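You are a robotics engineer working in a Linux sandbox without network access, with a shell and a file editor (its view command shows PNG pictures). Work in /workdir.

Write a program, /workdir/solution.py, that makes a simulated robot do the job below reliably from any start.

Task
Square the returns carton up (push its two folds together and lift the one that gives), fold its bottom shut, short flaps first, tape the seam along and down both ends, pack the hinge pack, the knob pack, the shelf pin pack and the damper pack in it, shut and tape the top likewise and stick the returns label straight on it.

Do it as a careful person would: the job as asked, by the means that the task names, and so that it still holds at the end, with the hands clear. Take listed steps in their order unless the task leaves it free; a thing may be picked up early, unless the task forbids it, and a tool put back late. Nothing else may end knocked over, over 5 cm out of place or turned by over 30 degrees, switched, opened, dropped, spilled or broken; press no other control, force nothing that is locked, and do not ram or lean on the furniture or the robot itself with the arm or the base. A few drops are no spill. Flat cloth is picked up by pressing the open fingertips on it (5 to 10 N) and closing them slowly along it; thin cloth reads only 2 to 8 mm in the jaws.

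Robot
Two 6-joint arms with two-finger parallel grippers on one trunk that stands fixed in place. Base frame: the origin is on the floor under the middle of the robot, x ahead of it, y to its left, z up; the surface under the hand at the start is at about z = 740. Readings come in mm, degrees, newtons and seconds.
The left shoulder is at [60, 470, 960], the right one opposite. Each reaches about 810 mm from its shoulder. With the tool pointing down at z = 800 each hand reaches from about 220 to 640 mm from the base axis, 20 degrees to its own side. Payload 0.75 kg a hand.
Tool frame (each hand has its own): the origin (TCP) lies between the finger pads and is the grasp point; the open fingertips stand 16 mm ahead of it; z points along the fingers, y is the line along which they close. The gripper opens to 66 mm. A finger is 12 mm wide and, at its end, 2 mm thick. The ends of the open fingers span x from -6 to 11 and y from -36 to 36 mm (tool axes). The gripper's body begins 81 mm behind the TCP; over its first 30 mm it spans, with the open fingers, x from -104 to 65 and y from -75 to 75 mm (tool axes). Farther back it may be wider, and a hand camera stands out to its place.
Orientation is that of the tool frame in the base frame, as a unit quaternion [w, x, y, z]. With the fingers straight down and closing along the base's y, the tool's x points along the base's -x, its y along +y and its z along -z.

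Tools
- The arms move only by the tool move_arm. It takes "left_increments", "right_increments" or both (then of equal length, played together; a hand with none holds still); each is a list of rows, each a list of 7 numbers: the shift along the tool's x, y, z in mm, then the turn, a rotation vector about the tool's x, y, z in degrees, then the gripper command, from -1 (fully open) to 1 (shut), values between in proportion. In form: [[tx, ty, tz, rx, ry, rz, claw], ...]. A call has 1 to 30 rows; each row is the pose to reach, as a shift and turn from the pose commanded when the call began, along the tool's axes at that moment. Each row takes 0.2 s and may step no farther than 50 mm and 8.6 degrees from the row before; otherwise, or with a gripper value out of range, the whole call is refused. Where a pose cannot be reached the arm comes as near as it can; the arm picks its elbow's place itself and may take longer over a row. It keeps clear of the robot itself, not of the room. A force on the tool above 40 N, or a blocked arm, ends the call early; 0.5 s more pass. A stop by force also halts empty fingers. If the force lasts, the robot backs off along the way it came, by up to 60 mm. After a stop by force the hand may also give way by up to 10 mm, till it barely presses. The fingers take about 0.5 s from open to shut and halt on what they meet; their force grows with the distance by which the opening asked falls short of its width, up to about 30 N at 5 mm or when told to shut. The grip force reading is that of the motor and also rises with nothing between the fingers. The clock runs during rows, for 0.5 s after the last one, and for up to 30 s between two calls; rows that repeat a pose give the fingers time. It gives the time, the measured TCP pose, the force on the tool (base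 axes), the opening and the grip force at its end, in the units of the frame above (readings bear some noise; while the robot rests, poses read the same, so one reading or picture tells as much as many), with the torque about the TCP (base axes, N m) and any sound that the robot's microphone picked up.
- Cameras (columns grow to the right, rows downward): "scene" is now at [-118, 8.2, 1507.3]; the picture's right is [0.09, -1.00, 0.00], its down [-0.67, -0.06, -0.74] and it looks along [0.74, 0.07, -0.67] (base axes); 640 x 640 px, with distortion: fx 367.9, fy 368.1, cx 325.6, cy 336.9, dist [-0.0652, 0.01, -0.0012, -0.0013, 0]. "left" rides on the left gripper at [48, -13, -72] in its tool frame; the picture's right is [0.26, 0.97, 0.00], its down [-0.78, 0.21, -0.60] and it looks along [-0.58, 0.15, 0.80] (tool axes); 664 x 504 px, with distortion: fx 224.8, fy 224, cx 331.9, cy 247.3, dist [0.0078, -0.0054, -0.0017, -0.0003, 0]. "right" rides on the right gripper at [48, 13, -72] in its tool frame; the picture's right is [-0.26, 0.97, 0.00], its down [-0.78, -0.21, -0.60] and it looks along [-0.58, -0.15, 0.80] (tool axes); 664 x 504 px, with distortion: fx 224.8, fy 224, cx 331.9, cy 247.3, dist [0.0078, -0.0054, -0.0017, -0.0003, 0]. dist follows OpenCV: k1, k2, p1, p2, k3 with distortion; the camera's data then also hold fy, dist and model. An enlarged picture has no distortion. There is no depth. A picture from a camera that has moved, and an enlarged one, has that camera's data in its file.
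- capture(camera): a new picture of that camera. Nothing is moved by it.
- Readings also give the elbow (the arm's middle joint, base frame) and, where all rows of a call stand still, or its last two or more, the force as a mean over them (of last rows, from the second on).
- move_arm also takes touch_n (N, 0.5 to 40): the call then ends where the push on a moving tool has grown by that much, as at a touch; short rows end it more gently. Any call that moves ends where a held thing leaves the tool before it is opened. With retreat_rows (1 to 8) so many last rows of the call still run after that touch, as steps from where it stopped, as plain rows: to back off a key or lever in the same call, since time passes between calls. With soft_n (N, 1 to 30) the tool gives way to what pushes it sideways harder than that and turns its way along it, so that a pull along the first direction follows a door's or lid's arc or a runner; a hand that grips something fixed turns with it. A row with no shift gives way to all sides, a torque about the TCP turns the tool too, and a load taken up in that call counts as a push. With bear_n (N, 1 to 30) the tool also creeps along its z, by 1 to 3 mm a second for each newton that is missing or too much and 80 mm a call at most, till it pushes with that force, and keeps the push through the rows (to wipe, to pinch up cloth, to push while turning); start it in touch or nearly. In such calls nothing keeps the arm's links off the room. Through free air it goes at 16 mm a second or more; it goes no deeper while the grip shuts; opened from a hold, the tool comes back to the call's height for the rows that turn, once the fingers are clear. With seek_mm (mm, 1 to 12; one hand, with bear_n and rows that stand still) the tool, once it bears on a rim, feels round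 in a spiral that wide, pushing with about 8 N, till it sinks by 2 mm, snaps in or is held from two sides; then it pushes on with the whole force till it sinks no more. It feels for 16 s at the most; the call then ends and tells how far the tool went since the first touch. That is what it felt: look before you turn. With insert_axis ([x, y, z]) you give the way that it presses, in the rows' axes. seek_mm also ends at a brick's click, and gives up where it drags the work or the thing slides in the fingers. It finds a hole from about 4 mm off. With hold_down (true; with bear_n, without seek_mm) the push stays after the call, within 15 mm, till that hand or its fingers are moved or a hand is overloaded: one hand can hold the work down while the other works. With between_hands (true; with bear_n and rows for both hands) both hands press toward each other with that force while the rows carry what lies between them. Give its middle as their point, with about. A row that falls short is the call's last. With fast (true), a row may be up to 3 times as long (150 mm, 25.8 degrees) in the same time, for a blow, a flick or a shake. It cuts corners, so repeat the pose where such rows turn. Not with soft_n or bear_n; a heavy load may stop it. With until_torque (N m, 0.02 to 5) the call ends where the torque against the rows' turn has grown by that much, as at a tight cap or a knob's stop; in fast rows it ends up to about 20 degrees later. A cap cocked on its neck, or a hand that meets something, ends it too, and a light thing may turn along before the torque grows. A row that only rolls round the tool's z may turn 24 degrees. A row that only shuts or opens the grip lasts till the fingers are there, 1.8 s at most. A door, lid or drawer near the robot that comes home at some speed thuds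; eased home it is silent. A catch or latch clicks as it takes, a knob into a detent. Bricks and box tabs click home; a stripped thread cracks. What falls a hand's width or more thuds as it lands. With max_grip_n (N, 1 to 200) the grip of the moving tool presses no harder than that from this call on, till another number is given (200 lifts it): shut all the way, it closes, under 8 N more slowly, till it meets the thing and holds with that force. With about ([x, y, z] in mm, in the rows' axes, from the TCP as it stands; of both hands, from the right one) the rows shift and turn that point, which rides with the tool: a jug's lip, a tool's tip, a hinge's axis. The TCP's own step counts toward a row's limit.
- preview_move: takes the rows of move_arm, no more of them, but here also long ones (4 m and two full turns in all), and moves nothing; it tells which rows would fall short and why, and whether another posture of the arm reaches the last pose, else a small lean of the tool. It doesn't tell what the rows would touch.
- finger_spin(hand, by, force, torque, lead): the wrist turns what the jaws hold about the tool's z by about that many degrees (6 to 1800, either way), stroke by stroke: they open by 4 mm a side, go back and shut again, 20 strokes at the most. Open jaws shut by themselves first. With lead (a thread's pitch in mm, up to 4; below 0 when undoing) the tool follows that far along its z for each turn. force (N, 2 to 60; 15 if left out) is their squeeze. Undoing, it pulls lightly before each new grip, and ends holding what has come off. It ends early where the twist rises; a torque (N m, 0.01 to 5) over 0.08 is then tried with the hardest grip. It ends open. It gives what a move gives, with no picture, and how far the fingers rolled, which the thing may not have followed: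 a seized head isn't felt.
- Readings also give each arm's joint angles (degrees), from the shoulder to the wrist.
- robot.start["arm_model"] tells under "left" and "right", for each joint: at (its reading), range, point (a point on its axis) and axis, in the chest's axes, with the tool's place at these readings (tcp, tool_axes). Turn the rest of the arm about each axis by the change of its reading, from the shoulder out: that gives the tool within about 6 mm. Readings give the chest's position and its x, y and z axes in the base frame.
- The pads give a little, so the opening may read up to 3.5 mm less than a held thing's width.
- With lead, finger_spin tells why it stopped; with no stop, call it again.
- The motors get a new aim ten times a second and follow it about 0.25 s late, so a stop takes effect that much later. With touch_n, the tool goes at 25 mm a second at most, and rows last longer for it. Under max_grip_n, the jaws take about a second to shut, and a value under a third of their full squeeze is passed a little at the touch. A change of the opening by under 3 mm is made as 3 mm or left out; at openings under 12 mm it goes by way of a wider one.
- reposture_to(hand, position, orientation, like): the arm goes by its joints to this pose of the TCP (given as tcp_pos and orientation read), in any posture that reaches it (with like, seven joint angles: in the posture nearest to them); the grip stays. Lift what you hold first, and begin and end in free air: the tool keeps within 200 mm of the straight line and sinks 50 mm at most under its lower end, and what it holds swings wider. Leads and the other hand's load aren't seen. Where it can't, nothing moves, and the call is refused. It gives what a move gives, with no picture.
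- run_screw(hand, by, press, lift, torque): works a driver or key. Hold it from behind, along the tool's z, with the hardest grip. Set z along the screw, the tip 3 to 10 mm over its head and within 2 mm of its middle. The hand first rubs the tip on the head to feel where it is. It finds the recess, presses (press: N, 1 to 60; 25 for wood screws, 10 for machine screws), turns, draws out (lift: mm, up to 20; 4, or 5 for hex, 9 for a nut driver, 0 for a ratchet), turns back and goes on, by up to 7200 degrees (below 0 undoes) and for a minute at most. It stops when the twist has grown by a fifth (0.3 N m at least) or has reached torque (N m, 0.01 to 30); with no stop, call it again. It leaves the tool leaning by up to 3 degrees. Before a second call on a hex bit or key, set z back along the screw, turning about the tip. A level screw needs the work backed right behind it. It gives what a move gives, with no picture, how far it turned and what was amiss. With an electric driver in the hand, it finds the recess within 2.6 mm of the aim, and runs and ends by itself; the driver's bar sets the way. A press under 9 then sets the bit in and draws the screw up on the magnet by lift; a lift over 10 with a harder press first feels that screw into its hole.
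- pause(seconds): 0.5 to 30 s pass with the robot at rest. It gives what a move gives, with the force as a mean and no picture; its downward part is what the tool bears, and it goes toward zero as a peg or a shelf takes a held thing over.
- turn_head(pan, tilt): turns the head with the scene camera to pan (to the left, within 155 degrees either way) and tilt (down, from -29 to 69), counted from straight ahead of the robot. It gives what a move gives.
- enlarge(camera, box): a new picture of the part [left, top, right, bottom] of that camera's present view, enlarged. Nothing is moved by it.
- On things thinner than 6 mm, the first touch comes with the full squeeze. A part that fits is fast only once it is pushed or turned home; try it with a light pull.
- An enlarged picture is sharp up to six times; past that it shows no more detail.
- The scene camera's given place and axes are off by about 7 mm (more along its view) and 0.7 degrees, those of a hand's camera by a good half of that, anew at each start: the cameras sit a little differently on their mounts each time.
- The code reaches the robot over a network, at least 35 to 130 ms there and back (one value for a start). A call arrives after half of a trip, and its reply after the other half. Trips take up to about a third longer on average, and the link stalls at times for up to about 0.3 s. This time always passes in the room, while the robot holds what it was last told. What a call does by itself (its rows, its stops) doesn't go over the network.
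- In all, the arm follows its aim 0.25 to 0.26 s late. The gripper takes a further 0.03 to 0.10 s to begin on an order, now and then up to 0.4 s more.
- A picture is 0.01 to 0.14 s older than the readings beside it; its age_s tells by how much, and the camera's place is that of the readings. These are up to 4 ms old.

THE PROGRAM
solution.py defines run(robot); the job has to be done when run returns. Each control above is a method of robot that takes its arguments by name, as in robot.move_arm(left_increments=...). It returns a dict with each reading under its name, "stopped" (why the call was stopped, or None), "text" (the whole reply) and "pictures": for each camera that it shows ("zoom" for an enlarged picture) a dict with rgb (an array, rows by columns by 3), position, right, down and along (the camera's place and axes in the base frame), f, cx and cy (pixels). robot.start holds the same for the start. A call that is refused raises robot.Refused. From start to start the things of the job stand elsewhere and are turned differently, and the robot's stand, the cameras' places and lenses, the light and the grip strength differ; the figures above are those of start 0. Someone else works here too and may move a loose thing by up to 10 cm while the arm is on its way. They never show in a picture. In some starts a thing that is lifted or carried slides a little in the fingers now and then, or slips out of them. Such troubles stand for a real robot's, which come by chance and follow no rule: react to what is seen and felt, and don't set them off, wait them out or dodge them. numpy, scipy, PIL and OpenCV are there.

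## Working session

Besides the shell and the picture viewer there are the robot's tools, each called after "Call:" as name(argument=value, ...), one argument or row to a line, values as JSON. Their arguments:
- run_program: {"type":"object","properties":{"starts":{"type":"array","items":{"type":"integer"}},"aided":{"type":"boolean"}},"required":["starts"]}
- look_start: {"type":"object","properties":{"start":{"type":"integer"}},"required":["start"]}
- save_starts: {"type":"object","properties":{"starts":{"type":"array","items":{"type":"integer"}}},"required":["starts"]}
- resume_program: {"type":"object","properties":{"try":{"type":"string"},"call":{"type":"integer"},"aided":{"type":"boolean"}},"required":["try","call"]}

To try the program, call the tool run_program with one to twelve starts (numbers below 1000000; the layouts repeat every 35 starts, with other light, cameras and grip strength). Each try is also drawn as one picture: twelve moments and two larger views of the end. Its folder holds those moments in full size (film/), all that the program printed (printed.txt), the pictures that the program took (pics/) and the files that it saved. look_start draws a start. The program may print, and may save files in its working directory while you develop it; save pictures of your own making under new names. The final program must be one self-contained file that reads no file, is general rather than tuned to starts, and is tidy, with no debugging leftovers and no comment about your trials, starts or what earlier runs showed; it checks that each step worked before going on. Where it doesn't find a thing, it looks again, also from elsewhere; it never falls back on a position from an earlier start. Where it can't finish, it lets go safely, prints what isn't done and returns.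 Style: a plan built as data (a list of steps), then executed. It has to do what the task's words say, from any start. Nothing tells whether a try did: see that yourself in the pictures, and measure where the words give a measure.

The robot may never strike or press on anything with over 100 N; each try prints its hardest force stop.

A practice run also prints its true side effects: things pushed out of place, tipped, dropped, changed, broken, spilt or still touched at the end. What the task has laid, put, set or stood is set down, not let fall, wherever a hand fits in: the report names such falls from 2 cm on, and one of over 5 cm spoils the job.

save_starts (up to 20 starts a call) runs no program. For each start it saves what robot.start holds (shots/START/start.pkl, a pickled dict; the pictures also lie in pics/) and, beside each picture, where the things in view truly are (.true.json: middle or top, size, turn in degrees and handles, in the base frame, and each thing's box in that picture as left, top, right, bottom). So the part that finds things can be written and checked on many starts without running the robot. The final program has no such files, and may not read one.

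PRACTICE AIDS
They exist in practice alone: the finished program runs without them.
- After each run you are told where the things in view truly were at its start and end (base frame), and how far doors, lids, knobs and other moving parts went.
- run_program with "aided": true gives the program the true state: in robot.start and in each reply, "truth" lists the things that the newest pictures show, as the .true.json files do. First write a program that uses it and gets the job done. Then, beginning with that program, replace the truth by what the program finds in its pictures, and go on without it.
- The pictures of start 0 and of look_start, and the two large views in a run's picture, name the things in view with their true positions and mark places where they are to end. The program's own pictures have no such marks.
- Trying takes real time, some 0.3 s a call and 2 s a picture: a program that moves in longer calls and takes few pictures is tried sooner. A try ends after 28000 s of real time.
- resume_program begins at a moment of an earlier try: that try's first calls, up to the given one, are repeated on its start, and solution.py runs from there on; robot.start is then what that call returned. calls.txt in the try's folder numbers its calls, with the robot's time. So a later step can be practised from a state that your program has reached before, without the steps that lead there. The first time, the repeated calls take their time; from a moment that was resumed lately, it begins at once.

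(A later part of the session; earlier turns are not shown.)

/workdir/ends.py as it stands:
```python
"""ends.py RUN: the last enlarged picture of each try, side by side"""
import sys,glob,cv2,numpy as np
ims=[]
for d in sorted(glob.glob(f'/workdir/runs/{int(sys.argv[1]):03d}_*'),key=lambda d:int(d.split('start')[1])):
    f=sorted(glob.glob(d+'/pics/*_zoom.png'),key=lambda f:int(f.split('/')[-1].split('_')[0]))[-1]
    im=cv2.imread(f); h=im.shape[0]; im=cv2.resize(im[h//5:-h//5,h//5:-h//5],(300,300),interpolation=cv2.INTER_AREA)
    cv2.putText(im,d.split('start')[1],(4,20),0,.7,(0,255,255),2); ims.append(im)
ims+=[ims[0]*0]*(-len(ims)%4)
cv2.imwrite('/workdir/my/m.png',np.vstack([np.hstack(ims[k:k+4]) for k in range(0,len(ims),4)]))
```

Call:
run_program(
  starts=[343,344,347,350,352,354,359,366,368,371,374,375],
)

```text
start 343: the program ran to its end; ended at 1881 s after 836 calls; force stops 0; side effects: none; picture: runs/119_start343/film.png
truly, at the start (base frame, mm): returns carton middle [381.0, -181.0, 742.0], turned -98.0 degrees; hinge pack middle [318.0, 40.0, 759.0], turned -96.0 degrees; returns carton inside top [337.0, -175.0, 828.0], turned -98.0 degrees; knob pack middle [310.0, 256.0, 758.0], turned -170.0 degrees; shelf pin pack middle [402.0, 102.0, 755.0], turned 119.0 degrees; damper pack middle [421.0, 275.0, 756.0], turned 84.0 degrees; returns label middle [545.0, 149.0, 815.0], turned -90.0 degrees; label feeder middle [571.0, 149.0, 777.0], turned -90.0 degrees; returns carton left bottom flap middle [297.0, -135.0, 749.0], turned to 0.0 degrees (shut 90.0, open 0.0); returns carton front bottom flap middle [288.0, -169.0, 742.0], turned to 0.0 degrees (shut 90.0, open 0.0); returns carton left wall middle [386.0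, -146.0, 749.0], turned to 2.0 degrees (shut 90.0, open 0.0); returns carton left top flap middle [475.0, -158.0, 749.0], turned to 0.0 degrees (shut 90.0, open 0.0); returns carton back bottom flap middle [266.0, -337.0, 752.0], turned to 0.0 degrees (shut 90.0, open 0.0); returns carton front top flap middle [474.0, -194.0, 742.0], turned to 0.0 degrees (shut 90.0, open 0.0); returns carton back wall middle [359.0, -350.0, 752.0], turned to 178.0 degrees (shut 90.0, open 0.0); returns carton back top flap middle [452.0, -362.0, 752.0], turned to 0.0 degrees (shut 90.0, open 0.0)
truly, at the end (base frame, mm): returns carton middle [339.0, -209.0, 876.0], turned -35.0 degrees; hinge pack middle [344.0, 182.0, 759.0], turned -180.0 degrees; returns carton inside top [389.0, -137.0, 921.0], turned -35.0 degrees; knob pack middle [307.0, 291.0, 758.0], turned -169.0 degrees; shelf pin pack middle [510.0, 300.0, 755.0], turned -90.0 degrees; damper pack middle [421.0, 275.0, 756.0], turned 84.0 degrees; returns label middle [545.0, 149.0, 815.0], turned -90.0 degrees; returns carton front bottom flap middle [364.0, -173.0, 927.0], turned to 90.2 degrees (shut 90.0, open 0.0); returns carton right bottom flap middle [457.0, -183.0, 923.0], turned to 90.0 degrees (shut 90.0, open 0.0); returns carton right wall middle [492.0, -209.0, 876.0], turned to 87.7 degrees (shut 90.0, open 0.0); returns carton back bottom flap middle [419.0, -105.0, 927.0], turned to 90.3 degrees (shut 90.0, open 0.0); returns carton left bottom flap middle [326.0, -96.0, 923.0], turned to 90.0 degrees (shut 90.0, open 0.0); returns carton front top flap middle [340.0, -208.0, 783.0], turned to 0.9 degrees (shut 90.0, open 0.0); returns carton right top flap middle [492.0, -209.0, 787.0], turned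 to -0.0 degrees (shut 90.0, open 0.0); red tape gun middle [488.0, -760.0, 786.0], turned 38.0 degrees
truly, parts that move: returns carton left bottom flap turns from 90 (shut) to 0 (open) degrees: 0 at the start, 0 to 106 on the way, 90 at the end; returns carton front bottom flap turns from 90 (shut) to 0 (open) degrees: 0 at the start, -1.2 to 90.3 on the way, 90.2 at the end; returns carton left wall turns from 90 (shut) to 0 (open) degrees: 2 at the start, 2 to 117.9 on the way, 87.7 at the end; returns carton left top flap turns from 90 (shut) to 0 (open) degrees: 0 at the start, 0 to 0 on the way, -0 at the end; returns carton back bottom flap turns from 90 (shut) to 0 (open) degrees: 0 at the start, -1.4 to 90.3 on the way, 90.3 at the end; returns carton front top flap turns from 90 (shut) to 0 (open) degrees: 0 at the start, 0 to 3.5 on the way, 0.9 at the end; returns carton back wall turns from 90 (shut) to 0 (open) degrees: 178 at the start, 62.1 to 178 on the way, 92.3 at the end; returns carton back top flap turns from 90 (shut) to 0 (open) degrees: 0 at the start, -2.2 to 2.3 on the way, 0.2 at the end
tape the bottom: a move ended early (stopped in row 26 (right hand): the held thing left the tool; the commanded pose is now the measured one)
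letting go: the tape gun is nowhere to be seen
tape the bottom: the tape gun is nowhere to be seen
letting go: the tape gun is nowhere to be seen
tape the bottom: the tape gun is nowhere to be seen
letting go: the tape gun is nowhere to be seen
tape the bottom: the tape gun is nowhere to be seen
letting go: the tape gun is nowhere to be seen
tape the bottom: the tape gun is nowhere to be seen
letting go: the tape gun is nowhere to be seen
tape the bottom: the tape gun is nowhere to be seen
letting go: the tape gun is nowhere to be seen
tape the bottom: the tape gun is nowhere to be seen
letting go: the tape gun is nowhere to be seen
tape the bottom: the tape gun is nowhere to be seen
letting go: the tape gun is nowhere to be seen
Not done: tape the bottom; see that there is still room; slide the carton to where it can be turned over; turn it upright; pack the hinge pack; pack the knob pack; pack the shelf pin pack; pack the damper pack; fold the short flaps of the top in; fold the far long flap of the top over them; fold the near long flap of the top over them; press the top shut; turn the top's seam toward the tape gun; tape the top; lay the label on the top; press the label on; take the hands away

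start 344: the program ran to its end; ended at 1145 s after 502 calls; force stops 0; side effects: none; picture: runs/119_start344/film.png
truly, at the start (base frame, mm): returns carton middle [400.0, -115.0, 742.0], turned -90.0 degrees; hinge pack middle [295.0, 90.0, 759.0], turned -91.0 degrees; returns carton inside top [355.0, -115.0, 828.0], turned -90.0 degrees; knob pack middle [295.0, 238.0, 758.0], turned -103.0 degrees; shelf pin pack middle [424.0, 91.0, 755.0], turned 153.0 degrees; damper pack middle [402.0, 208.0, 756.0], turned 90.0 degrees; returns label middle [545.0, 130.0, 815.0], turned -90.0 degrees; label feeder middle [571.0, 130.0, 777.0], turned -90.0 degrees; returns carton back wall middle [400.0, -285.0, 752.0], turned to 178.0 degrees (shut 90.0, open 0.0); returns carton back bottom flap middle [306.0, -285.0, 752.0], turned to 0.0 degrees (shut 90.0, open 0.0); returns carton left wall middle [400.0, -80.0, 749.0], turned to 2.0 degrees (shut 90.0, open 0.0); returns carton front bottom flap middle [306.0, -115.0, 742.0], turned to 0.0 degrees (shut 90.0, open 0.0); returns carton left bottom flap middle [310.0, -80.0, 749.0], turned to 0.0 degrees (shut 90.0, open 0.0); returns carton back top flap middle [494.0, -285.0, 752.0], turned to 0.0 degrees (shut 90.0, open 0.0); returns carton front top flap middle [494.0, -115.0, 742.0], turned to 0.0 degrees (shut 90.0, open 0.0); returns carton left top flap middle [490.0, -80.0, 749.0], turned to 0.0 degrees (shut 90.0, open 0.0)
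truly, at the end (base frame, mm): returns carton middle [440.0, -69.0, 792.0], turned -34.0 degrees; returns label middle [420.0, -107.0, 845.0], turned -123.0 degrees; red tape gun middle [420.0, -576.0, 769.0], turned 10.0 degrees; returns carton back top flap middle [373.0, -181.0, 843.0], turned to 90.1 degrees (shut 90.0, open 0.0); returns carton right top flap middle [460.0, -187.0, 839.0], turned to 90.0 degrees (shut 90.0, open 0.0); returns carton back wall middle [350.0, -217.0, 792.0], turned to 92.3 degrees (shut 90.0, open 0.0); returns carton right wall middle [496.0, -210.0, 792.0], turned to 87.7 degrees (shut 90.0, open 0.0)
truly, parts that move: returns carton back wall turns from 90 (shut) to 0 (open) degrees: 178 at the start, 61.1 to 178 on the way, 92.3 at the end; returns carton back bottom flap turns from 90 (shut) to 0 (open) degrees: 0 at the start, -1 to 90.3 on the way, 90 at the end; returns carton left wall turns from 90 (shut) to 0 (open) degrees: 2 at the start, 2 to 118.9 on the way, 87.7 at the end; returns carton front bottom flap turns from 90 (shut) to 0 (open) degrees: 0 at the start, -1.2 to 90.3 on the way, 90 at the end; returns carton left bottom flap turns from 90 (shut) to 0 (open) degrees: 0 at the start, 0 to 104 on the way, 89.7 at the end; returns carton back top flap turns from 90 (shut) to 0 (open) degrees: 0 at the start, -2.1 to 90.3 on the way, 90.1 at the end; returns carton front top flap turns from 90 (shut) to 0 (open) degrees: 0 at the start, -0.6 to 90.3 on the way, 90.3 at the end; returns carton left top flap turns from 90 (shut) to 0 (open) degrees: 0 at the start, 0 to 104.3 on the way, 90 at the end
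Done.

start 347: the program ran to its end; ended at 1168 s after 530 calls; force stops 0; side effects: none; picture: runs/119_start347/film.png
truly, at the start (base frame, mm): returns carton middle [417.0, -116.0, 742.0], turned -89.0 degrees; hinge pack middle [323.0, 101.0, 759.0], turned 80.0 degrees; returns carton inside top [373.0, -117.0, 828.0], turned -89.0 degrees; knob pack middle [364.0, 217.0, 758.0], turned 134.0 degrees; shelf pin pack middle [469.0, 60.0, 755.0], turned -168.0 degrees; damper pack middle [481.0, 312.0, 756.0], turned -155.0 degrees; returns label middle [604.0, 20.0, 815.0], turned -115.0 degrees; returns carton left bottom flap middle [327.0, -82.0, 749.0], turned to 0.0 degrees (shut 90.0, open 0.0); returns carton front bottom flap middle [323.0, -117.0, 742.0], turned to 0.0 degrees (shut 90.0, open 0.0); returns carton left wall middle [417.0, -81.0, 749.0], turned to 2.0 degrees (shut 90.0, open 0.0); returns carton back bottom flap middle [325.0, -287.0, 752.0], turned to 0.0 degrees (shut 90.0, open 0.0); returns carton back wall middle [419.0, -286.0, 752.0], turned to 178.0 degrees (shut 90.0, open 0.0); returns carton left top flap middle [507.0, -80.0, 749.0], turned to 0.0 degrees (shut 90.0, open 0.0); returns carton front top flap middle [511.0, -115.0, 742.0], turned to 0.0 degrees (shut 90.0, open 0.0); returns carton back top flap middle [513.0, -285.0, 752.0], turned to 0.0 degrees (shut 90.0, open 0.0); label feeder middle [628.0, 9.0, 777.0], turned -115.0 degrees
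truly, at the end (base frame, mm): returns carton middle [445.0, -70.0, 792.0], turned -34.0 degrees; returns label middle [422.0, -109.0, 845.0], turned -124.0 degrees; red tape gun middle [419.0, -576.0, 769.0], turned 10.0 degrees; returns carton back top flap middle [377.0, -181.0, 843.0], turned to 90.2 degrees (shut 90.0, open 0.0); returns carton right top flap middle [463.0, -189.0, 839.0], turned to 90.0 degrees (shut 90.0, open 0.0); returns carton back wall middle [352.0, -217.0, 792.0], turned to 92.2 degrees (shut 90.0, open 0.0); returns carton right wall middle [499.0, -212.0, 792.0], turned to 87.8 degrees (shut 90.0, open 0.0)
truly, parts that move: returns carton left bottom flap turns from 90 (shut) to 0 (open) degrees: 0 at the start, 0 to 103.4 on the way, 89.7 at the end; returns carton front bottom flap turns from 90 (shut) to 0 (open) degrees: 0 at the start, -0.6 to 90.3 on the way, 90 at the end; returns carton left wall turns from 90 (shut) to 0 (open) degrees: 2 at the start, 2 to 117.5 on the way, 87.8 at the end; returns carton back bottom flap turns from 90 (shut) to 0 (open) degrees: 0 at the start, -0.4 to 90.3 on the way, 90 at the end; returns carton back wall turns from 90 (shut) to 0 (open) degrees: 178 at the start, 62.5 to 178 on the way, 92.2 at the end; returns carton left top flap turns from 90 (shut) to 0 (open) degrees: 0 at the start, 0 to 104.4 on the way, 90 at the end; returns carton front top flap turns from 90 (shut) to 0 (open) degrees: 0 at the start, -0.1 to 90.3 on the way, 90.3 at the end; returns carton back top flap turns from 90 (shut) to 0 (open) degrees: 0 at the start, -2.8 to 90.3 on the way, 90.2 at the end
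Done.

start 350: the program ran to its end; ended at 1176 s after 516 calls; force stops 0; side effects: none; picture: runs/119_start350/film.png
truly, at the start (base frame, mm): returns carton middle [450.0, -65.0, 742.0], turned -90.0 degrees; hinge pack middle [348.0, 120.0, 759.0], turned -171.0 degrees; returns carton inside top [405.0, -65.0, 828.0], turned -90.0 degrees; knob pack middle [331.0, 227.0, 758.0], turned 142.0 degrees; shelf pin pack middle [495.0, 147.0, 755.0], turned -100.0 degrees; damper pack middle [528.0, 309.0, 756.0], turned 36.0 degrees; returns label middle [595.0, 180.0, 815.0], turned -90.0 degrees; label feeder middle [621.0, 180.0, 777.0], turned -90.0 degrees; returns carton left bottom flap middle [360.0, -30.0, 749.0], turned to 0.0 degrees (shut 90.0, open 0.0); returns carton front bottom flap middle [356.0, -65.0, 742.0], turned to 0.0 degrees (shut 90.0, open 0.0); returns carton back bottom flap middle [356.0, -235.0, 752.0], turned to 0.0 degrees (shut 90.0, open 0.0); returns carton left wall middle [450.0, -30.0, 749.0], turned to 2.0 degrees (shut 90.0, open 0.0); returns carton left top flap middle [540.0, -30.0, 749.0], turned to 0.0 degrees (shut 90.0, open 0.0); returns carton back wall middle [450.0, -235.0, 752.0], turned to 178.0 degrees (shut 90.0, open 0.0); returns carton front top flap middle [544.0, -65.0, 742.0], turned to 0.0 degrees (shut 90.0, open 0.0); returns carton back top flap middle [544.0, -235.0, 752.0], turned to 0.0 degrees (shut 90.0, open 0.0)
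truly, at the end (base frame, mm): returns carton middle [450.0, -73.0, 792.0], turned -35.0 degrees; returns label middle [426.0, -109.0, 845.0], turned -124.0 degrees; red tape gun middle [469.0, -525.0, 769.0], turned 10.0 degrees; returns carton back top flap middle [382.0, -184.0, 843.0], turned to 90.1 degrees (shut 90.0, open 0.0); returns carton right top flap middle [468.0, -192.0, 839.0], turned to 90.0 degrees (shut 90.0, open 0.0); returns carton back wall middle [357.0, -220.0, 792.0], turned to 92.2 degrees (shut 90.0, open 0.0); returns carton right wall middle [504.0, -215.0, 792.0], turned to 87.7 degrees (shut 90.0, open 0.0)
truly, parts that move: returns carton left bottom flap turns from 90 (shut) to 0 (open) degrees: 0 at the start, 0 to 103.2 on the way, 89.7 at the end; returns carton front bottom flap turns from 90 (shut) to 0 (open) degrees: 0 at the start, -1.4 to 90.3 on the way, 90 at the end; returns carton back bottom flap turns from 90 (shut) to 0 (open) degrees: 0 at the start, -1.5 to 90.3 on the way, 90 at the end; returns carton left wall turns from 90 (shut) to 0 (open) degrees: 2 at the start, 2 to 116.7 on the way, 87.7 at the end; returns carton left top flap turns from 90 (shut) to 0 (open) degrees: 0 at the start, 0 to 104.6 on the way, 90 at the end; returns carton back wall turns from 90 (shut) to 0 (open) degrees: 178 at the start, 63.3 to 178 on the way, 92.2 at the end; returns carton front top flap turns from 90 (shut) to 0 (open) degrees: 0 at the start, 0 to 90.3 on the way, 90.3 at the end; returns carton back top flap turns from 90 (shut) to 0 (open) degrees: 0 at the start, -2.2 to 90.3 on the way, 90.1 at the end
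Done.

start 352: the program ran to its end; ended at 1286 s after 587 calls; force stops 0; side effects: none; picture: runs/119_start352/film.png
truly, at the start (base frame, mm): returns carton middle [300.0, -183.0, 742.0], turned -96.0 degrees; hinge pack middle [283.0, 33.0, 759.0], turned -32.0 degrees; returns carton inside top [256.0, -178.0, 828.0], turned -96.0 degrees; knob pack middle [225.0, 182.0, 758.0], turned -178.0 degrees; shelf pin pack middle [531.0, -153.0, 755.0], turned 126.0 degrees; damper pack middle [367.0, 186.0, 756.0], turned 93.0 degrees; returns label middle [530.0, 114.0, 815.0], turned -72.0 degrees; returns carton back top flap middle [376.0, -361.0, 752.0], turned to 0.0 degrees (shut 90.0, open 0.0); returns carton front top flap middle [393.0, -192.0, 742.0], turned to 0.0 degrees (shut 90.0, open 0.0); returns carton back wall middle [283.0, -352.0, 752.0], turned to 178.0 degrees (shut 90.0, open 0.0); label feeder middle [555.0, 122.0, 777.0], turned -72.0 degrees; returns carton left top flap middle [393.0, -157.0, 749.0], turned to 0.0 degrees (shut 90.0, open 0.0); returns carton left wall middle [303.0, -148.0, 749.0], turned to 2.0 degrees (shut 90.0, open 0.0); returns carton back bottom flap middle [189.0, -342.0, 752.0], turned to 0.0 degrees (shut 90.0, open 0.0); returns carton left bottom flap middle [214.0, -139.0, 749.0], turned to 0.0 degrees (shut 90.0, open 0.0); returns carton front bottom flap middle [207.0, -173.0, 742.0], turned to 0.0 degrees (shut 90.0, open 0.0)
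truly, at the end (base frame, mm): returns carton middle [421.0, -68.0, 792.0], turned -35.0 degrees; returns label middle [400.0, -107.0, 845.0], turned -124.0 degrees; red tape gun middle [375.0, -624.0, 769.0], turned 10.0 degrees; returns carton back top flap middle [351.0, -178.0, 843.0], turned to 90.1 degrees (shut 90.0, open 0.0); returns carton right top flap middle [437.0, -188.0, 839.0], turned to 90.0 degrees (shut 90.0, open 0.0); returns carton back wall middle [326.0, -213.0, 792.0], turned to 92.3 degrees (shut 90.0, open 0.0); returns carton right wall middle [473.0, -211.0, 792.0], turned to 87.7 degrees (shut 90.0, open 0.0)
truly, parts that move: returns carton back top flap turns from 90 (shut) to 0 (open) degrees: 0 at the start, -2.3 to 90.3 on the way, 90.1 at the end; returns carton front top flap turns from 90 (shut) to 0 (open) degrees: 0 at the start, 0 to 90.3 on the way, 90.3 at the end; returns carton back wall turns from 90 (shut) to 0 (open) degrees: 178 at the start, 60.9 to 178 on the way, 92.3 at the end; returns carton left top flap turns from 90 (shut) to 0 (open) degrees: 0 at the start, 0 to 104.1 on the way, 90 at the end; returns carton left wall turns from 90 (shut) to 0 (open) degrees: 2 at the start, 2 to 119.1 on the way, 87.7 at the end; returns carton back bottom flap turns from 90 (shut) to 0 (open) degrees: 0 at the start, -1.2 to 90.3 on the way, 90 at the end; returns carton left bottom flap turns from 90 (shut) to 0 (open) degrees: 0 at the start, 0 to 104.8 on the way, 89.7 at the end; returns carton front bottom flap turns from 90 (shut) to 0 (open) degrees: 0 at the start, -1.2 to 90.3 on the way, 90 at the end
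make room for the carton: the hinge pack has been moved
Done.

start 354: the program ran to its end; ended at 1187 s after 534 calls; force stops 0; side effects: none; picture: runs/119_start354/film.png
truly, at the start (base frame, mm): returns carton middle [398.0, -188.0, 742.0], turned -62.0 degrees; hinge pack middle [335.0, 48.0, 759.0], turned -98.0 degrees; returns carton inside top [359.0, -209.0, 828.0], turned -62.0 degrees; knob pack middle [408.0, 293.0, 758.0], turned 26.0 degrees; shelf pin pack middle [337.0, 160.0, 755.0], turned 142.0 degrees; damper pack middle [439.0, 63.0, 756.0], turned 120.0 degrees; returns label middle [584.0, 176.0, 815.0], turned -85.0 degrees; returns carton left bottom flap middle [302.0, -199.0, 749.0], turned to 0.0 degrees (shut 90.0, open 0.0); returns carton left wall middle [382.0, -157.0, 749.0], turned to 2.0 degrees (shut 90.0, open 0.0); returns carton front bottom flap middle [315.0, -232.0, 742.0], turned to 0.0 degrees (shut 90.0, open 0.0); returns carton left top flap middle [462.0, -116.0, 749.0], turned to 0.0 degrees (shut 90.0, open 0.0); returns carton front top flap middle [482.0, -145.0, 742.0], turned to 0.0 degrees (shut 90.0, open 0.0); returns carton back bottom flap middle [394.0, -382.0, 752.0], turned to 0.0 degrees (shut 90.0, open 0.0); returns carton back wall middle [477.0, -339.0, 752.0], turned to 178.0 degrees (shut 90.0, open 0.0); returns carton back top flap middle [560.0, -295.0, 752.0], turned to 0.0 degrees (shut 90.0, open 0.0); red tape gun middle [474.0, -576.0, 769.0], turned 10.0 degrees
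truly, at the end (base frame, mm): returns carton middle [446.0, -66.0, 792.0], turned -35.0 degrees; returns label middle [423.0, -106.0, 845.0], turned -124.0 degrees; red tape gun middle [473.0, -575.0, 769.0], turned 10.0 degrees; returns carton back top flap middle [377.0, -176.0, 843.0], turned to 90.2 degrees (shut 90.0, open 0.0); returns carton right top flap middle [463.0, -185.0, 839.0], turned to 90.0 degrees (shut 90.0, open 0.0); returns carton back wall middle [352.0, -212.0, 792.0], turned to 92.2 degrees (shut 90.0, open 0.0); returns carton right wall middle [499.0, -209.0, 792.0], turned to 87.8 degrees (shut 90.0, open 0.0)
truly, parts that move: returns carton left bottom flap turns from 90 (shut) to 0 (open) degrees: 0 at the start, 0 to 103.6 on the way, 89.7 at the end; returns carton left wall turns from 90 (shut) to 0 (open) degrees: 2 at the start, 2 to 118.6 on the way, 87.8 at the end; returns carton front bottom flap turns from 90 (shut) to 0 (open) degrees: 0 at the start, -1.2 to 90.3 on the way, 90 at the end; returns carton left top flap turns from 90 (shut) to 0 (open) degrees: 0 at the start, 0 to 104.3 on the way, 90 at the end; returns carton front top flap turns from 90 (shut) to 0 (open) degrees: 0 at the start, 0 to 90.3 on the way, 90.3 at the end; returns carton back bottom flap turns from 90 (shut) to 0 (open) degrees: 0 at the start, -1.3 to 90.3 on the way, 90 at the end; returns carton back wall turns from 90 (shut) to 0 (open) degrees: 178 at the start, 61.4 to 178 on the way, 92.2 at the end; returns carton back top flap turns from 90 (shut) to 0 (open) degrees: 0 at the start, -2.1 to 90.3 on the way, 90.2 at the end
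Done.

start 359: the program ran to its end; ended at 1159 s after 513 calls; force stops 0; side effects: none; picture: runs/119_start359/film.png
truly, at the start (base frame, mm): returns carton middle [427.0, -63.0, 742.0], turned -107.0 degrees; hinge pack middle [273.0, 87.0, 759.0], turned -94.0 degrees; returns carton inside top [385.0, -50.0, 828.0], turned -107.0 degrees; knob pack middle [321.0, 217.0, 758.0], turned 163.0 degrees; shelf pin pack middle [447.0, 145.0, 755.0], turned -165.0 degrees; damper pack middle [484.0, 280.0, 756.0], turned 73.0 degrees; returns label middle [606.0, 58.0, 815.0], turned -73.0 degrees; returns carton back bottom flap middle [288.0, -198.0, 752.0], turned to 0.0 degrees (shut 90.0, open 0.0); returns carton front bottom flap middle [337.0, -36.0, 742.0], turned to 0.0 degrees (shut 90.0, open 0.0); returns carton left bottom flap middle [351.0, -3.0, 749.0], turned to 0.0 degrees (shut 90.0, open 0.0); returns carton back wall middle [378.0, -226.0, 752.0], turned to 178.0 degrees (shut 90.0, open 0.0); returns carton left wall middle [437.0, -30.0, 749.0], turned to 2.0 degrees (shut 90.0, open 0.0); returns carton back top flap middle [468.0, -253.0, 752.0], turned to 0.0 degrees (shut 90.0, open 0.0); returns carton left top flap middle [523.0, -56.0, 749.0], turned to 0.0 degrees (shut 90.0, open 0.0); returns carton front top flap middle [517.0, -90.0, 742.0], turned to 0.0 degrees (shut 90.0, open 0.0); label feeder middle [631.0, 66.0, 777.0], turned -73.0 degrees
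truly, at the end (base frame, mm): returns carton middle [444.0, -66.0, 792.0], turned -35.0 degrees; returns label middle [376.0, -176.0, 845.0], turned -124.0 degrees; red tape gun middle [420.0, -577.0, 769.0], turned 10.0 degrees; returns carton back top flap middle [375.0, -177.0, 843.0], turned to 90.2 degrees (shut 90.0, open 0.0); returns carton right top flap middle [461.0, -186.0, 839.0], turned to 89.9 degrees (shut 90.0, open 0.0); returns carton back wall middle [350.0, -212.0, 792.0], turned to 92.3 degrees (shut 90.0, open 0.0); returns carton right wall middle [497.0, -209.0, 792.0], turned to 87.7 degrees (shut 90.0, open 0.0)
truly, parts that move: returns carton back bottom flap turns from 90 (shut) to 0 (open) degrees: 0 at the start, -1.5 to 90.3 on the way, 90 at the end; returns carton front bottom flap turns from 90 (shut) to 0 (open) degrees: 0 at the start, -1.5 to 90.3 on the way, 90 at the end; returns carton left bottom flap turns from 90 (shut) to 0 (open) degrees: 0 at the start, 0 to 104.5 on the way, 89.7 at the end; returns carton back wall turns from 90 (shut) to 0 (open) degrees: 178 at the start, 62.8 to 178 on the way, 92.3 at the end; returns carton left wall turns from 90 (shut) to 0 (open) degrees: 2 at the start, 2 to 117.2 on the way, 87.7 at the end; returns carton back top flap turns from 90 (shut) to 0 (open) degrees: 0 at the start, -2.2 to 90.3 on the way, 90.2 at the end; returns carton left top flap turns from 90 (shut) to 0 (open) degrees: 0 at the start, 0 to 104.6 on the way, 89.9 at the end; returns carton front top flap turns from 90 (shut) to 0 (open) degrees: 0 at the start, 0 to 90.3 on the way, 90.2 at the end
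Done.

start 366: the program ran to its end; ended at 1092 s after 494 calls; force stops 0; side effects: none; picture: runs/119_start366/film.png
truly, at the start (base frame, mm): returns carton middle [367.0, -167.0, 742.0], turned -91.0 degrees; hinge pack middle [331.0, 198.0, 759.0], turned -109.0 degrees; returns carton inside top [323.0, -166.0, 828.0], turned -91.0 degrees; knob pack middle [517.0, 273.0, 758.0], turned -74.0 degrees; shelf pin pack middle [397.0, 35.0, 755.0], turned 154.0 degrees; damper pack middle [271.0, 331.0, 756.0], turned -16.0 degrees; returns label middle [582.0, 135.0, 815.0], turned -124.0 degrees; returns carton left wall middle [368.0, -132.0, 749.0], turned to 2.0 degrees (shut 90.0, open 0.0); returns carton left top flap middle [458.0, -133.0, 749.0], turned to 0.0 degrees (shut 90.0, open 0.0); returns carton front top flap middle [461.0, -168.0, 742.0], turned to 0.0 degrees (shut 90.0, open 0.0); returns carton left bottom flap middle [278.0, -130.0, 749.0], turned to 0.0 degrees (shut 90.0, open 0.0); returns carton front bottom flap middle [274.0, -166.0, 742.0], turned to 0.0 degrees (shut 90.0, open 0.0); returns carton back wall middle [365.0, -337.0, 752.0], turned to 178.0 degrees (shut 90.0, open 0.0); returns carton back top flap middle [459.0, -338.0, 752.0], turned to 0.0 degrees (shut 90.0, open 0.0); returns carton back bottom flap middle [271.0, -335.0, 752.0], turned to 0.0 degrees (shut 90.0, open 0.0); label feeder middle [603.0, 121.0, 777.0], turned -124.0 degrees
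truly, at the end (base frame, mm): returns carton middle [446.0, -68.0, 792.0], turned -34.0 degrees; returns label middle [424.0, -109.0, 845.0], turned -124.0 degrees; red tape gun middle [418.0, -577.0, 769.0], turned 10.0 degrees; returns carton back top flap middle [378.0, -179.0, 843.0], turned to 90.2 degrees (shut 90.0, open 0.0); returns carton right top flap middle [464.0, -187.0, 839.0], turned to 90.0 degrees (shut 90.0, open 0.0); returns carton back wall middle [354.0, -215.0, 792.0], turned to 92.2 degrees (shut 90.0, open 0.0); returns carton right wall middle [501.0, -210.0, 792.0], turned to 87.8 degrees (shut 90.0, open 0.0)
truly, parts that move: returns carton left wall turns from 90 (shut) to 0 (open) degrees: 2 at the start, 2 to 118.6 on the way, 87.8 at the end; returns carton left top flap turns from 90 (shut) to 0 (open) degrees: 0 at the start, 0 to 104.9 on the way, 90 at the end; returns carton front top flap turns from 90 (shut) to 0 (open) degrees: 0 at the start, 0 to 90.3 on the way, 90.3 at the end; returns carton left bottom flap turns from 90 (shut) to 0 (open) degrees: 0 at the start, -0.1 to 103.6 on the way, 89.7 at the end; returns carton front bottom flap turns from 90 (shut) to 0 (open) degrees: 0 at the start, -0.8 to 90.3 on the way, 90 at the end; returns carton back wall turns from 90 (shut) to 0 (open) degrees: 178 at the start, 61.4 to 178 on the way, 92.2 at the end; returns carton back top flap turns from 90 (shut) to 0 (open) degrees: 0 at the start, -1.4 to 90.3 on the way, 90.2 at the end; returns carton back bottom flap turns from 90 (shut) to 0 (open) degrees: 0 at the start, -0.9 to 90.3 on the way, 90 at the end
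Done.

start 368: the program ran to its end; ended at 1180 s after 535 calls; force stops 0; side effects: none; picture: runs/119_start368/film.png
truly, at the start (base frame, mm): returns carton middle [381.0, -175.0, 742.0], turned -83.0 degrees; hinge pack middle [309.0, 39.0, 759.0], turned -56.0 degrees; returns carton inside top [336.0, -180.0, 828.0], turned -83.0 degrees; knob pack middle [304.0, 246.0, 758.0], turned 48.0 degrees; shelf pin pack middle [565.0, -82.0, 755.0], turned -104.0 degrees; damper pack middle [450.0, 114.0, 756.0], turned -118.0 degrees; returns label middle [572.0, 127.0, 815.0], turned -122.0 degrees; returns carton left wall middle [376.0, -140.0, 749.0], turned to 2.0 degrees (shut 90.0, open 0.0); returns carton left bottom flap middle [287.0, -151.0, 749.0], turned to 0.0 degrees (shut 90.0, open 0.0); returns carton front bottom flap middle [288.0, -186.0, 742.0], turned to 0.0 degrees (shut 90.0, open 0.0); returns carton left top flap middle [466.0, -129.0, 749.0], turned to 0.0 degrees (shut 90.0, open 0.0); returns carton front top flap middle [474.0, -163.0, 742.0], turned to 0.0 degrees (shut 90.0, open 0.0); returns carton back wall middle [401.0, -343.0, 752.0], turned to 178.0 degrees (shut 90.0, open 0.0); returns carton back bottom flap middle [308.0, -355.0, 752.0], turned to 0.0 degrees (shut 90.0, open 0.0); returns carton back top flap middle [495.0, -332.0, 752.0], turned to 0.0 degrees (shut 90.0, open 0.0); label feeder middle [594.0, 114.0, 777.0], turned -122.0 degrees
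truly, at the end (base frame, mm): returns carton middle [442.0, -65.0, 792.0], turned -34.0 degrees; returns label middle [418.0, -106.0, 845.0], turned -124.0 degrees; red tape gun middle [419.0, -627.0, 769.0], turned 10.0 degrees; returns carton back top flap middle [374.0, -176.0, 843.0], turned to 90.1 degrees (shut 90.0, open 0.0); returns carton right top flap middle [460.0, -184.0, 839.0], turned to 90.0 degrees (shut 90.0, open 0.0); returns carton back wall middle [350.0, -212.0, 792.0], turned to 92.3 degrees (shut 90.0, open 0.0); returns carton right wall middle [496.0, -207.0, 792.0], turned to 87.7 degrees (shut 90.0, open 0.0)
truly, parts that move: returns carton left wall turns from 90 (shut) to 0 (open) degrees: 2 at the start, 2 to 118.2 on the way, 87.7 at the end; returns carton left bottom flap turns from 90 (shut) to 0 (open) degrees: 0 at the start, 0 to 103.4 on the way, 89.7 at the end; returns carton front bottom flap turns from 90 (shut) to 0 (open) degrees: 0 at the start, -1.3 to 90.3 on the way, 90 at the end; returns carton left top flap turns from 90 (shut) to 0 (open) degrees: 0 at the start, 0 to 104.4 on the way, 90 at the end; returns carton front top flap turns from 90 (shut) to 0 (open) degrees: 0 at the start, 0 to 90.3 on the way, 90.3 at the end; returns carton back wall turns from 90 (shut) to 0 (open) degrees: 178 at the start, 61.8 to 178 on the way, 92.3 at the end; returns carton back bottom flap turns from 90 (shut) to 0 (open) degrees: 0 at the start, -1.3 to 90.3 on the way, 90 at the end; returns carton back top flap turns from 90 (shut) to 0 (open) degrees: 0 at the start, -1.3 to 90.3 on the way, 90.1 at the end
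Done.

start 371: the program ran to its end; ended at 1236 s after 555 calls; force stops 0; side effects: none; picture: runs/119_start371/film.png
truly, at the start (base frame, mm): returns carton middle [486.0, -244.0, 742.0], turned -83.0 degrees; hinge pack middle [342.0, 124.0, 759.0], turned 56.0 degrees; returns carton inside top [442.0, -249.0, 828.0], turned -83.0 degrees; knob pack middle [417.0, 272.0, 758.0], turned -34.0 degrees; shelf pin pack middle [391.0, -52.0, 755.0], turned -128.0 degrees; damper pack middle [479.0, 49.0, 756.0], turned -91.0 degrees; returns label middle [563.0, 121.0, 815.0], turned -91.0 degrees; returns carton left bottom flap middle [392.0, -220.0, 749.0], turned to 0.0 degrees (shut 90.0, open 0.0); returns carton front bottom flap middle [393.0, -256.0, 742.0], turned to 0.0 degrees (shut 90.0, open 0.0); returns carton left wall middle [481.0, -209.0, 749.0], turned to 2.0 degrees (shut 90.0, open 0.0); returns carton left top flap middle [571.0, -197.0, 749.0], turned to 0.0 degrees (shut 90.0, open 0.0); returns carton back bottom flap middle [415.0, -424.0, 752.0], turned to 0.0 degrees (shut 90.0, open 0.0); label feeder middle [589.0, 121.0, 777.0], turned -91.0 degrees; returns carton front top flap middle [579.0, -231.0, 742.0], turned to 0.0 degrees (shut 90.0, open 0.0); returns carton back wall middle [508.0, -412.0, 752.0], turned to 178.0 degrees (shut 90.0, open 0.0); returns carton back top flap middle [601.0, -400.0, 752.0], turned to 0.0 degrees (shut 90.0, open 0.0)
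truly, at the end (base frame, mm): returns carton middle [446.0, -71.0, 792.0], turned -36.0 degrees; returns label middle [422.0, -108.0, 845.0], turned -124.0 degrees; returns carton back top flap middle [375.0, -181.0, 843.0], turned to 90.2 degrees (shut 90.0, open 0.0); red tape gun middle [469.0, -628.0, 769.0], turned 10.0 degrees; returns carton right top flap middle [461.0, -191.0, 839.0], turned to 90.0 degrees (shut 90.0, open 0.0); returns carton back wall middle [350.0, -216.0, 792.0], turned to 92.3 degrees (shut 90.0, open 0.0); returns carton right wall middle [497.0, -215.0, 792.0], turned to 87.7 degrees (shut 90.0, open 0.0)
truly, parts that move: returns carton left bottom flap turns from 90 (shut) to 0 (open) degrees: 0 at the start, 0 to 107.7 on the way, 89.7 at the end; returns carton front bottom flap turns from 90 (shut) to 0 (open) degrees: 0 at the start, -0.6 to 90.3 on the way, 90 at the end; returns carton left wall turns from 90 (shut) to 0 (open) degrees: 2 at the start, 2 to 118 on the way, 87.7 at the end; returns carton left top flap turns from 90 (shut) to 0 (open) degrees: 0 at the start, 0 to 104.3 on the way, 90 at the end; returns carton back bottom flap turns from 90 (shut) to 0 (open) degrees: 0 at the start, -0.7 to 90.3 on the way, 90 at the end; returns carton front top flap turns from 90 (shut) to 0 (open) degrees: 0 at the start, 0 to 90.3 on the way, 90.3 at the end; returns carton back wall turns from 90 (shut) to 0 (open) degrees: 178 at the start, 62 to 178 on the way, 92.3 at the end; returns carton back top flap turns from 90 (shut) to 0 (open) degrees: 0 at the start, -2.2 to 90.3 on the way, 90.2 at the end
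Done.

start 374: the program ran to its end; ended at 1154 s after 539 calls; force stops 0; side effects: none; picture: runs/119_start374/film.png
truly, at the start (base frame, mm): returns carton middle [358.0, -131.0, 742.0], turned -85.0 degrees; hinge pack middle [489.0, 161.0, 759.0], turned 171.0 degrees; returns carton inside top [313.0, -135.0, 828.0], turned -85.0 degrees; knob pack middle [352.0, 173.0, 758.0], turned 129.0 degrees; shelf pin pack middle [400.0, 43.0, 755.0], turned -95.0 degrees; damper pack middle [505.0, 301.0, 756.0], turned 153.0 degrees; returns label middle [622.0, 116.0, 815.0], turned -116.0 degrees; returns carton left wall middle [355.0, -96.0, 749.0], turned to 2.0 degrees (shut 90.0, open 0.0); returns carton left bottom flap middle [265.0, -104.0, 749.0], turned to 0.0 degrees (shut 90.0, open 0.0); returns carton front bottom flap middle [264.0, -139.0, 742.0], turned to 0.0 degrees (shut 90.0, open 0.0); returns carton left top flap middle [444.0, -89.0, 749.0], turned to 0.0 degrees (shut 90.0, open 0.0); returns carton front top flap middle [451.0, -123.0, 742.0], turned to 0.0 degrees (shut 90.0, open 0.0); returns carton back wall middle [372.0, -301.0, 752.0], turned to 178.0 degrees (shut 90.0, open 0.0); returns carton back bottom flap middle [278.0, -308.0, 752.0], turned to 0.0 degrees (shut 90.0, open 0.0); returns carton back top flap middle [465.0, -293.0, 752.0], turned to 0.0 degrees (shut 90.0, open 0.0); label feeder middle [645.0, 104.0, 777.0], turned -116.0 degrees
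truly, at the end (base frame, mm): returns carton middle [447.0, -70.0, 792.0], turned -35.0 degrees; returns label middle [423.0, -109.0, 845.0], turned -125.0 degrees; red tape gun middle [467.0, -576.0, 769.0], turned 10.0 degrees; returns carton back top flap middle [377.0, -180.0, 843.0], turned to 90.1 degrees (shut 90.0, open 0.0); returns carton right top flap middle [463.0, -190.0, 839.0], turned to 90.0 degrees (shut 90.0, open 0.0); returns carton back wall middle [352.0, -215.0, 792.0], turned to 92.3 degrees (shut 90.0, open 0.0); returns carton right wall middle [499.0, -213.0, 792.0], turned to 87.7 degrees (shut 90.0, open 0.0)
truly, parts that move: returns carton left wall turns from 90 (shut) to 0 (open) degrees: 2 at the start, 2 to 117.4 on the way, 87.7 at the end; returns carton left bottom flap turns from 90 (shut) to 0 (open) degrees: 0 at the start, 0 to 103.4 on the way, 89.7 at the end; returns carton front bottom flap turns from 90 (shut) to 0 (open) degrees: 0 at the start, -1.4 to 90.3 on the way, 90 at the end; returns carton left top flap turns from 90 (shut) to 0 (open) degrees: 0 at the start, 0 to 104.1 on the way, 90 at the end; returns carton front top flap turns from 90 (shut) to 0 (open) degrees: 0 at the start, -0.1 to 90.3 on the way, 90.3 at the end; returns carton back wall turns from 90 (shut) to 0 (open) degrees: 178 at the start, 62.6 to 178 on the way, 92.3 at the end; returns carton back bottom flap turns from 90 (shut) to 0 (open) degrees: 0 at the start, -1.3 to 90.3 on the way, 90 at the end; returns carton back top flap turns from 90 (shut) to 0 (open) degrees: 0 at the start, -1.7 to 90.3 on the way, 90.1 at the end
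pack the hinge pack: a move ended early (stopped in row 5 (left hand): the held thing left the tool; the commanded pose is now the measured one)
Done.

start 375: the program ran to its end; ended at 1132 s after 519 calls; force stops 0; side effects: none; picture: runs/119_start375/film.png
truly, at the start (base frame, mm): returns carton middle [321.0, -170.0, 742.0], turned -75.0 degrees; hinge pack middle [276.0, 35.0, 759.0], turned -70.0 degrees; returns carton inside top [278.0, -181.0, 828.0], turned -75.0 degrees; knob pack middle [312.0, 173.0, 758.0], turned -3.0 degrees; shelf pin pack middle [429.0, 71.0, 755.0], turned -174.0 degrees; damper pack middle [462.0, 157.0, 756.0], turned -100.0 degrees; returns label middle [565.0, 138.0, 815.0], turned -103.0 degrees; returns carton left top flap middle [399.0, -112.0, 749.0], turned to 0.0 degrees (shut 90.0, open 0.0); label feeder middle [590.0, 132.0, 777.0], turned -103.0 degrees; returns carton left wall middle [312.0, -136.0, 749.0], turned to 2.0 degrees (shut 90.0, open 0.0); returns carton back wall middle [366.0, -334.0, 752.0], turned to 178.0 degrees (shut 90.0, open 0.0); returns carton front top flap middle [411.0, -145.0, 742.0], turned to 0.0 degrees (shut 90.0, open 0.0); returns carton back top flap middle [456.0, -309.0, 752.0], turned to 0.0 degrees (shut 90.0, open 0.0); returns carton front bottom flap middle [230.0, -194.0, 742.0], turned to 0.0 degrees (shut 90.0, open 0.0); returns carton left bottom flap middle [225.0, -159.0, 749.0], turned to 0.0 degrees (shut 90.0, open 0.0); returns carton back bottom flap middle [275.0, -358.0, 752.0], turned to 0.0 degrees (shut 90.0, open 0.0)
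truly, at the end (base frame, mm): returns carton middle [440.0, -68.0, 792.0], turned -35.0 degrees; returns label middle [418.0, -108.0, 845.0], turned -124.0 degrees; red tape gun middle [417.0, -626.0, 769.0], turned 10.0 degrees; returns carton back top flap middle [372.0, -179.0, 843.0], turned to 90.2 degrees (shut 90.0, open 0.0); returns carton right top flap middle [458.0, -187.0, 839.0], turned to 90.0 degrees (shut 90.0, open 0.0); returns carton back wall middle [347.0, -215.0, 792.0], turned to 92.3 degrees (shut 90.0, open 0.0); returns carton right wall middle [494.0, -211.0, 792.0], turned to 87.7 degrees (shut 90.0, open 0.0)
truly, parts that move: returns carton left top flap turns from 90 (shut) to 0 (open) degrees: 0 at the start, 0 to 104.7 on the way, 90 at the end; returns carton left wall turns from 90 (shut) to 0 (open) degrees: 2 at the start, 2 to 118.7 on the way, 87.7 at the end; returns carton back wall turns from 90 (shut) to 0 (open) degrees: 178 at the start, 61.3 to 178 on the way, 92.3 at the end; returns carton front top flap turns from 90 (shut) to 0 (open) degrees: 0 at the start, 0 to 90.3 on the way, 90.3 at the end; returns carton back top flap turns from 90 (shut) to 0 (open) degrees: 0 at the start, -2.1 to 90.3 on the way, 90.2 at the end; returns carton front bottom flap turns from 90 (shut) to 0 (open) degrees: 0 at the start, -0.9 to 90.3 on the way, 90 at the end; returns carton left bottom flap turns from 90 (shut) to 0 (open) degrees: 0 at the start, 0 to 105.2 on the way, 89.7 at the end; returns carton back bottom flap turns from 90 (shut) to 0 (open) degrees: 0 at the start, -1 to 90.3 on the way, 90 at the end
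Done.
```

```bash
cd /workdir && ls runs/119_start343/pics | grep png | sed 's/.png//g' | head -130 | tail -75 | tr '\n' ' '; echo; grep -n reposture runs/119_start343/calls.txt | head -8; ls runs/119_start343/film; python3 ends.py 119 && cp my/m.png my/ends119.png; python3 hidden.py 119 && cp my/m.png my/hidden119.png
```

```text
204_right 205_zoom 210_zoom 215_zoom 216_left 217_right 220_zoom 224_right 231_zoom 232_right 233_zoom 235_zoom 242_zoom 243_right 249_zoom 250_right 265_zoom 266_right 286_zoom 287_zoom 290_zoom 291_zoom 292_zoom 296_left 298_left 300_left 302_left 304_left 307_left 313_right 316_right 318_right 320_right 322_right 325_right 327_zoom 329_right 331_zoom 332_zoom 333_zoom 334_zoom 337_left 340_left 342_left 344_left 346_left 349_left 355_right 358_right 360_right 362_right 364_right 366_right 370_zoom 371_zoom 374_zoom 375_zoom 377_zoom 380_left 382_left 384_left 386_left 388_left 391_left 397_right 400_right 402_right 404_right 406_right 409_right 411_zoom 413_right 415_zoom 416_zoom 417_zoom 
1:1 0.8 s reposture_to
2:2 1.6 s reposture_to
239:239 520.9 s reposture_to
240:240 521.8 s reposture_to
242:242 527.2 s reposture_to
245:245 535.6 s reposture_to
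323:323 714.0 s reposture_to
324:324 714.9 s reposture_to
00_0s.png
01_52s.png
02_121s.png
03_176s.png
04_283s.png
05_439s.png
06_683s.png
07_890s.png
08_1104s.png
09_1297s.png
10_1601s.png
11_1881s.pngTraceback (most recent call last):
  File "/workdir/hidden.py", line 8, in <module>
    a=[k for k in far if k<inside[-1]][-1]; ims=[]
                           ~~~~~~^^^^
IndexError: list index out of range
```

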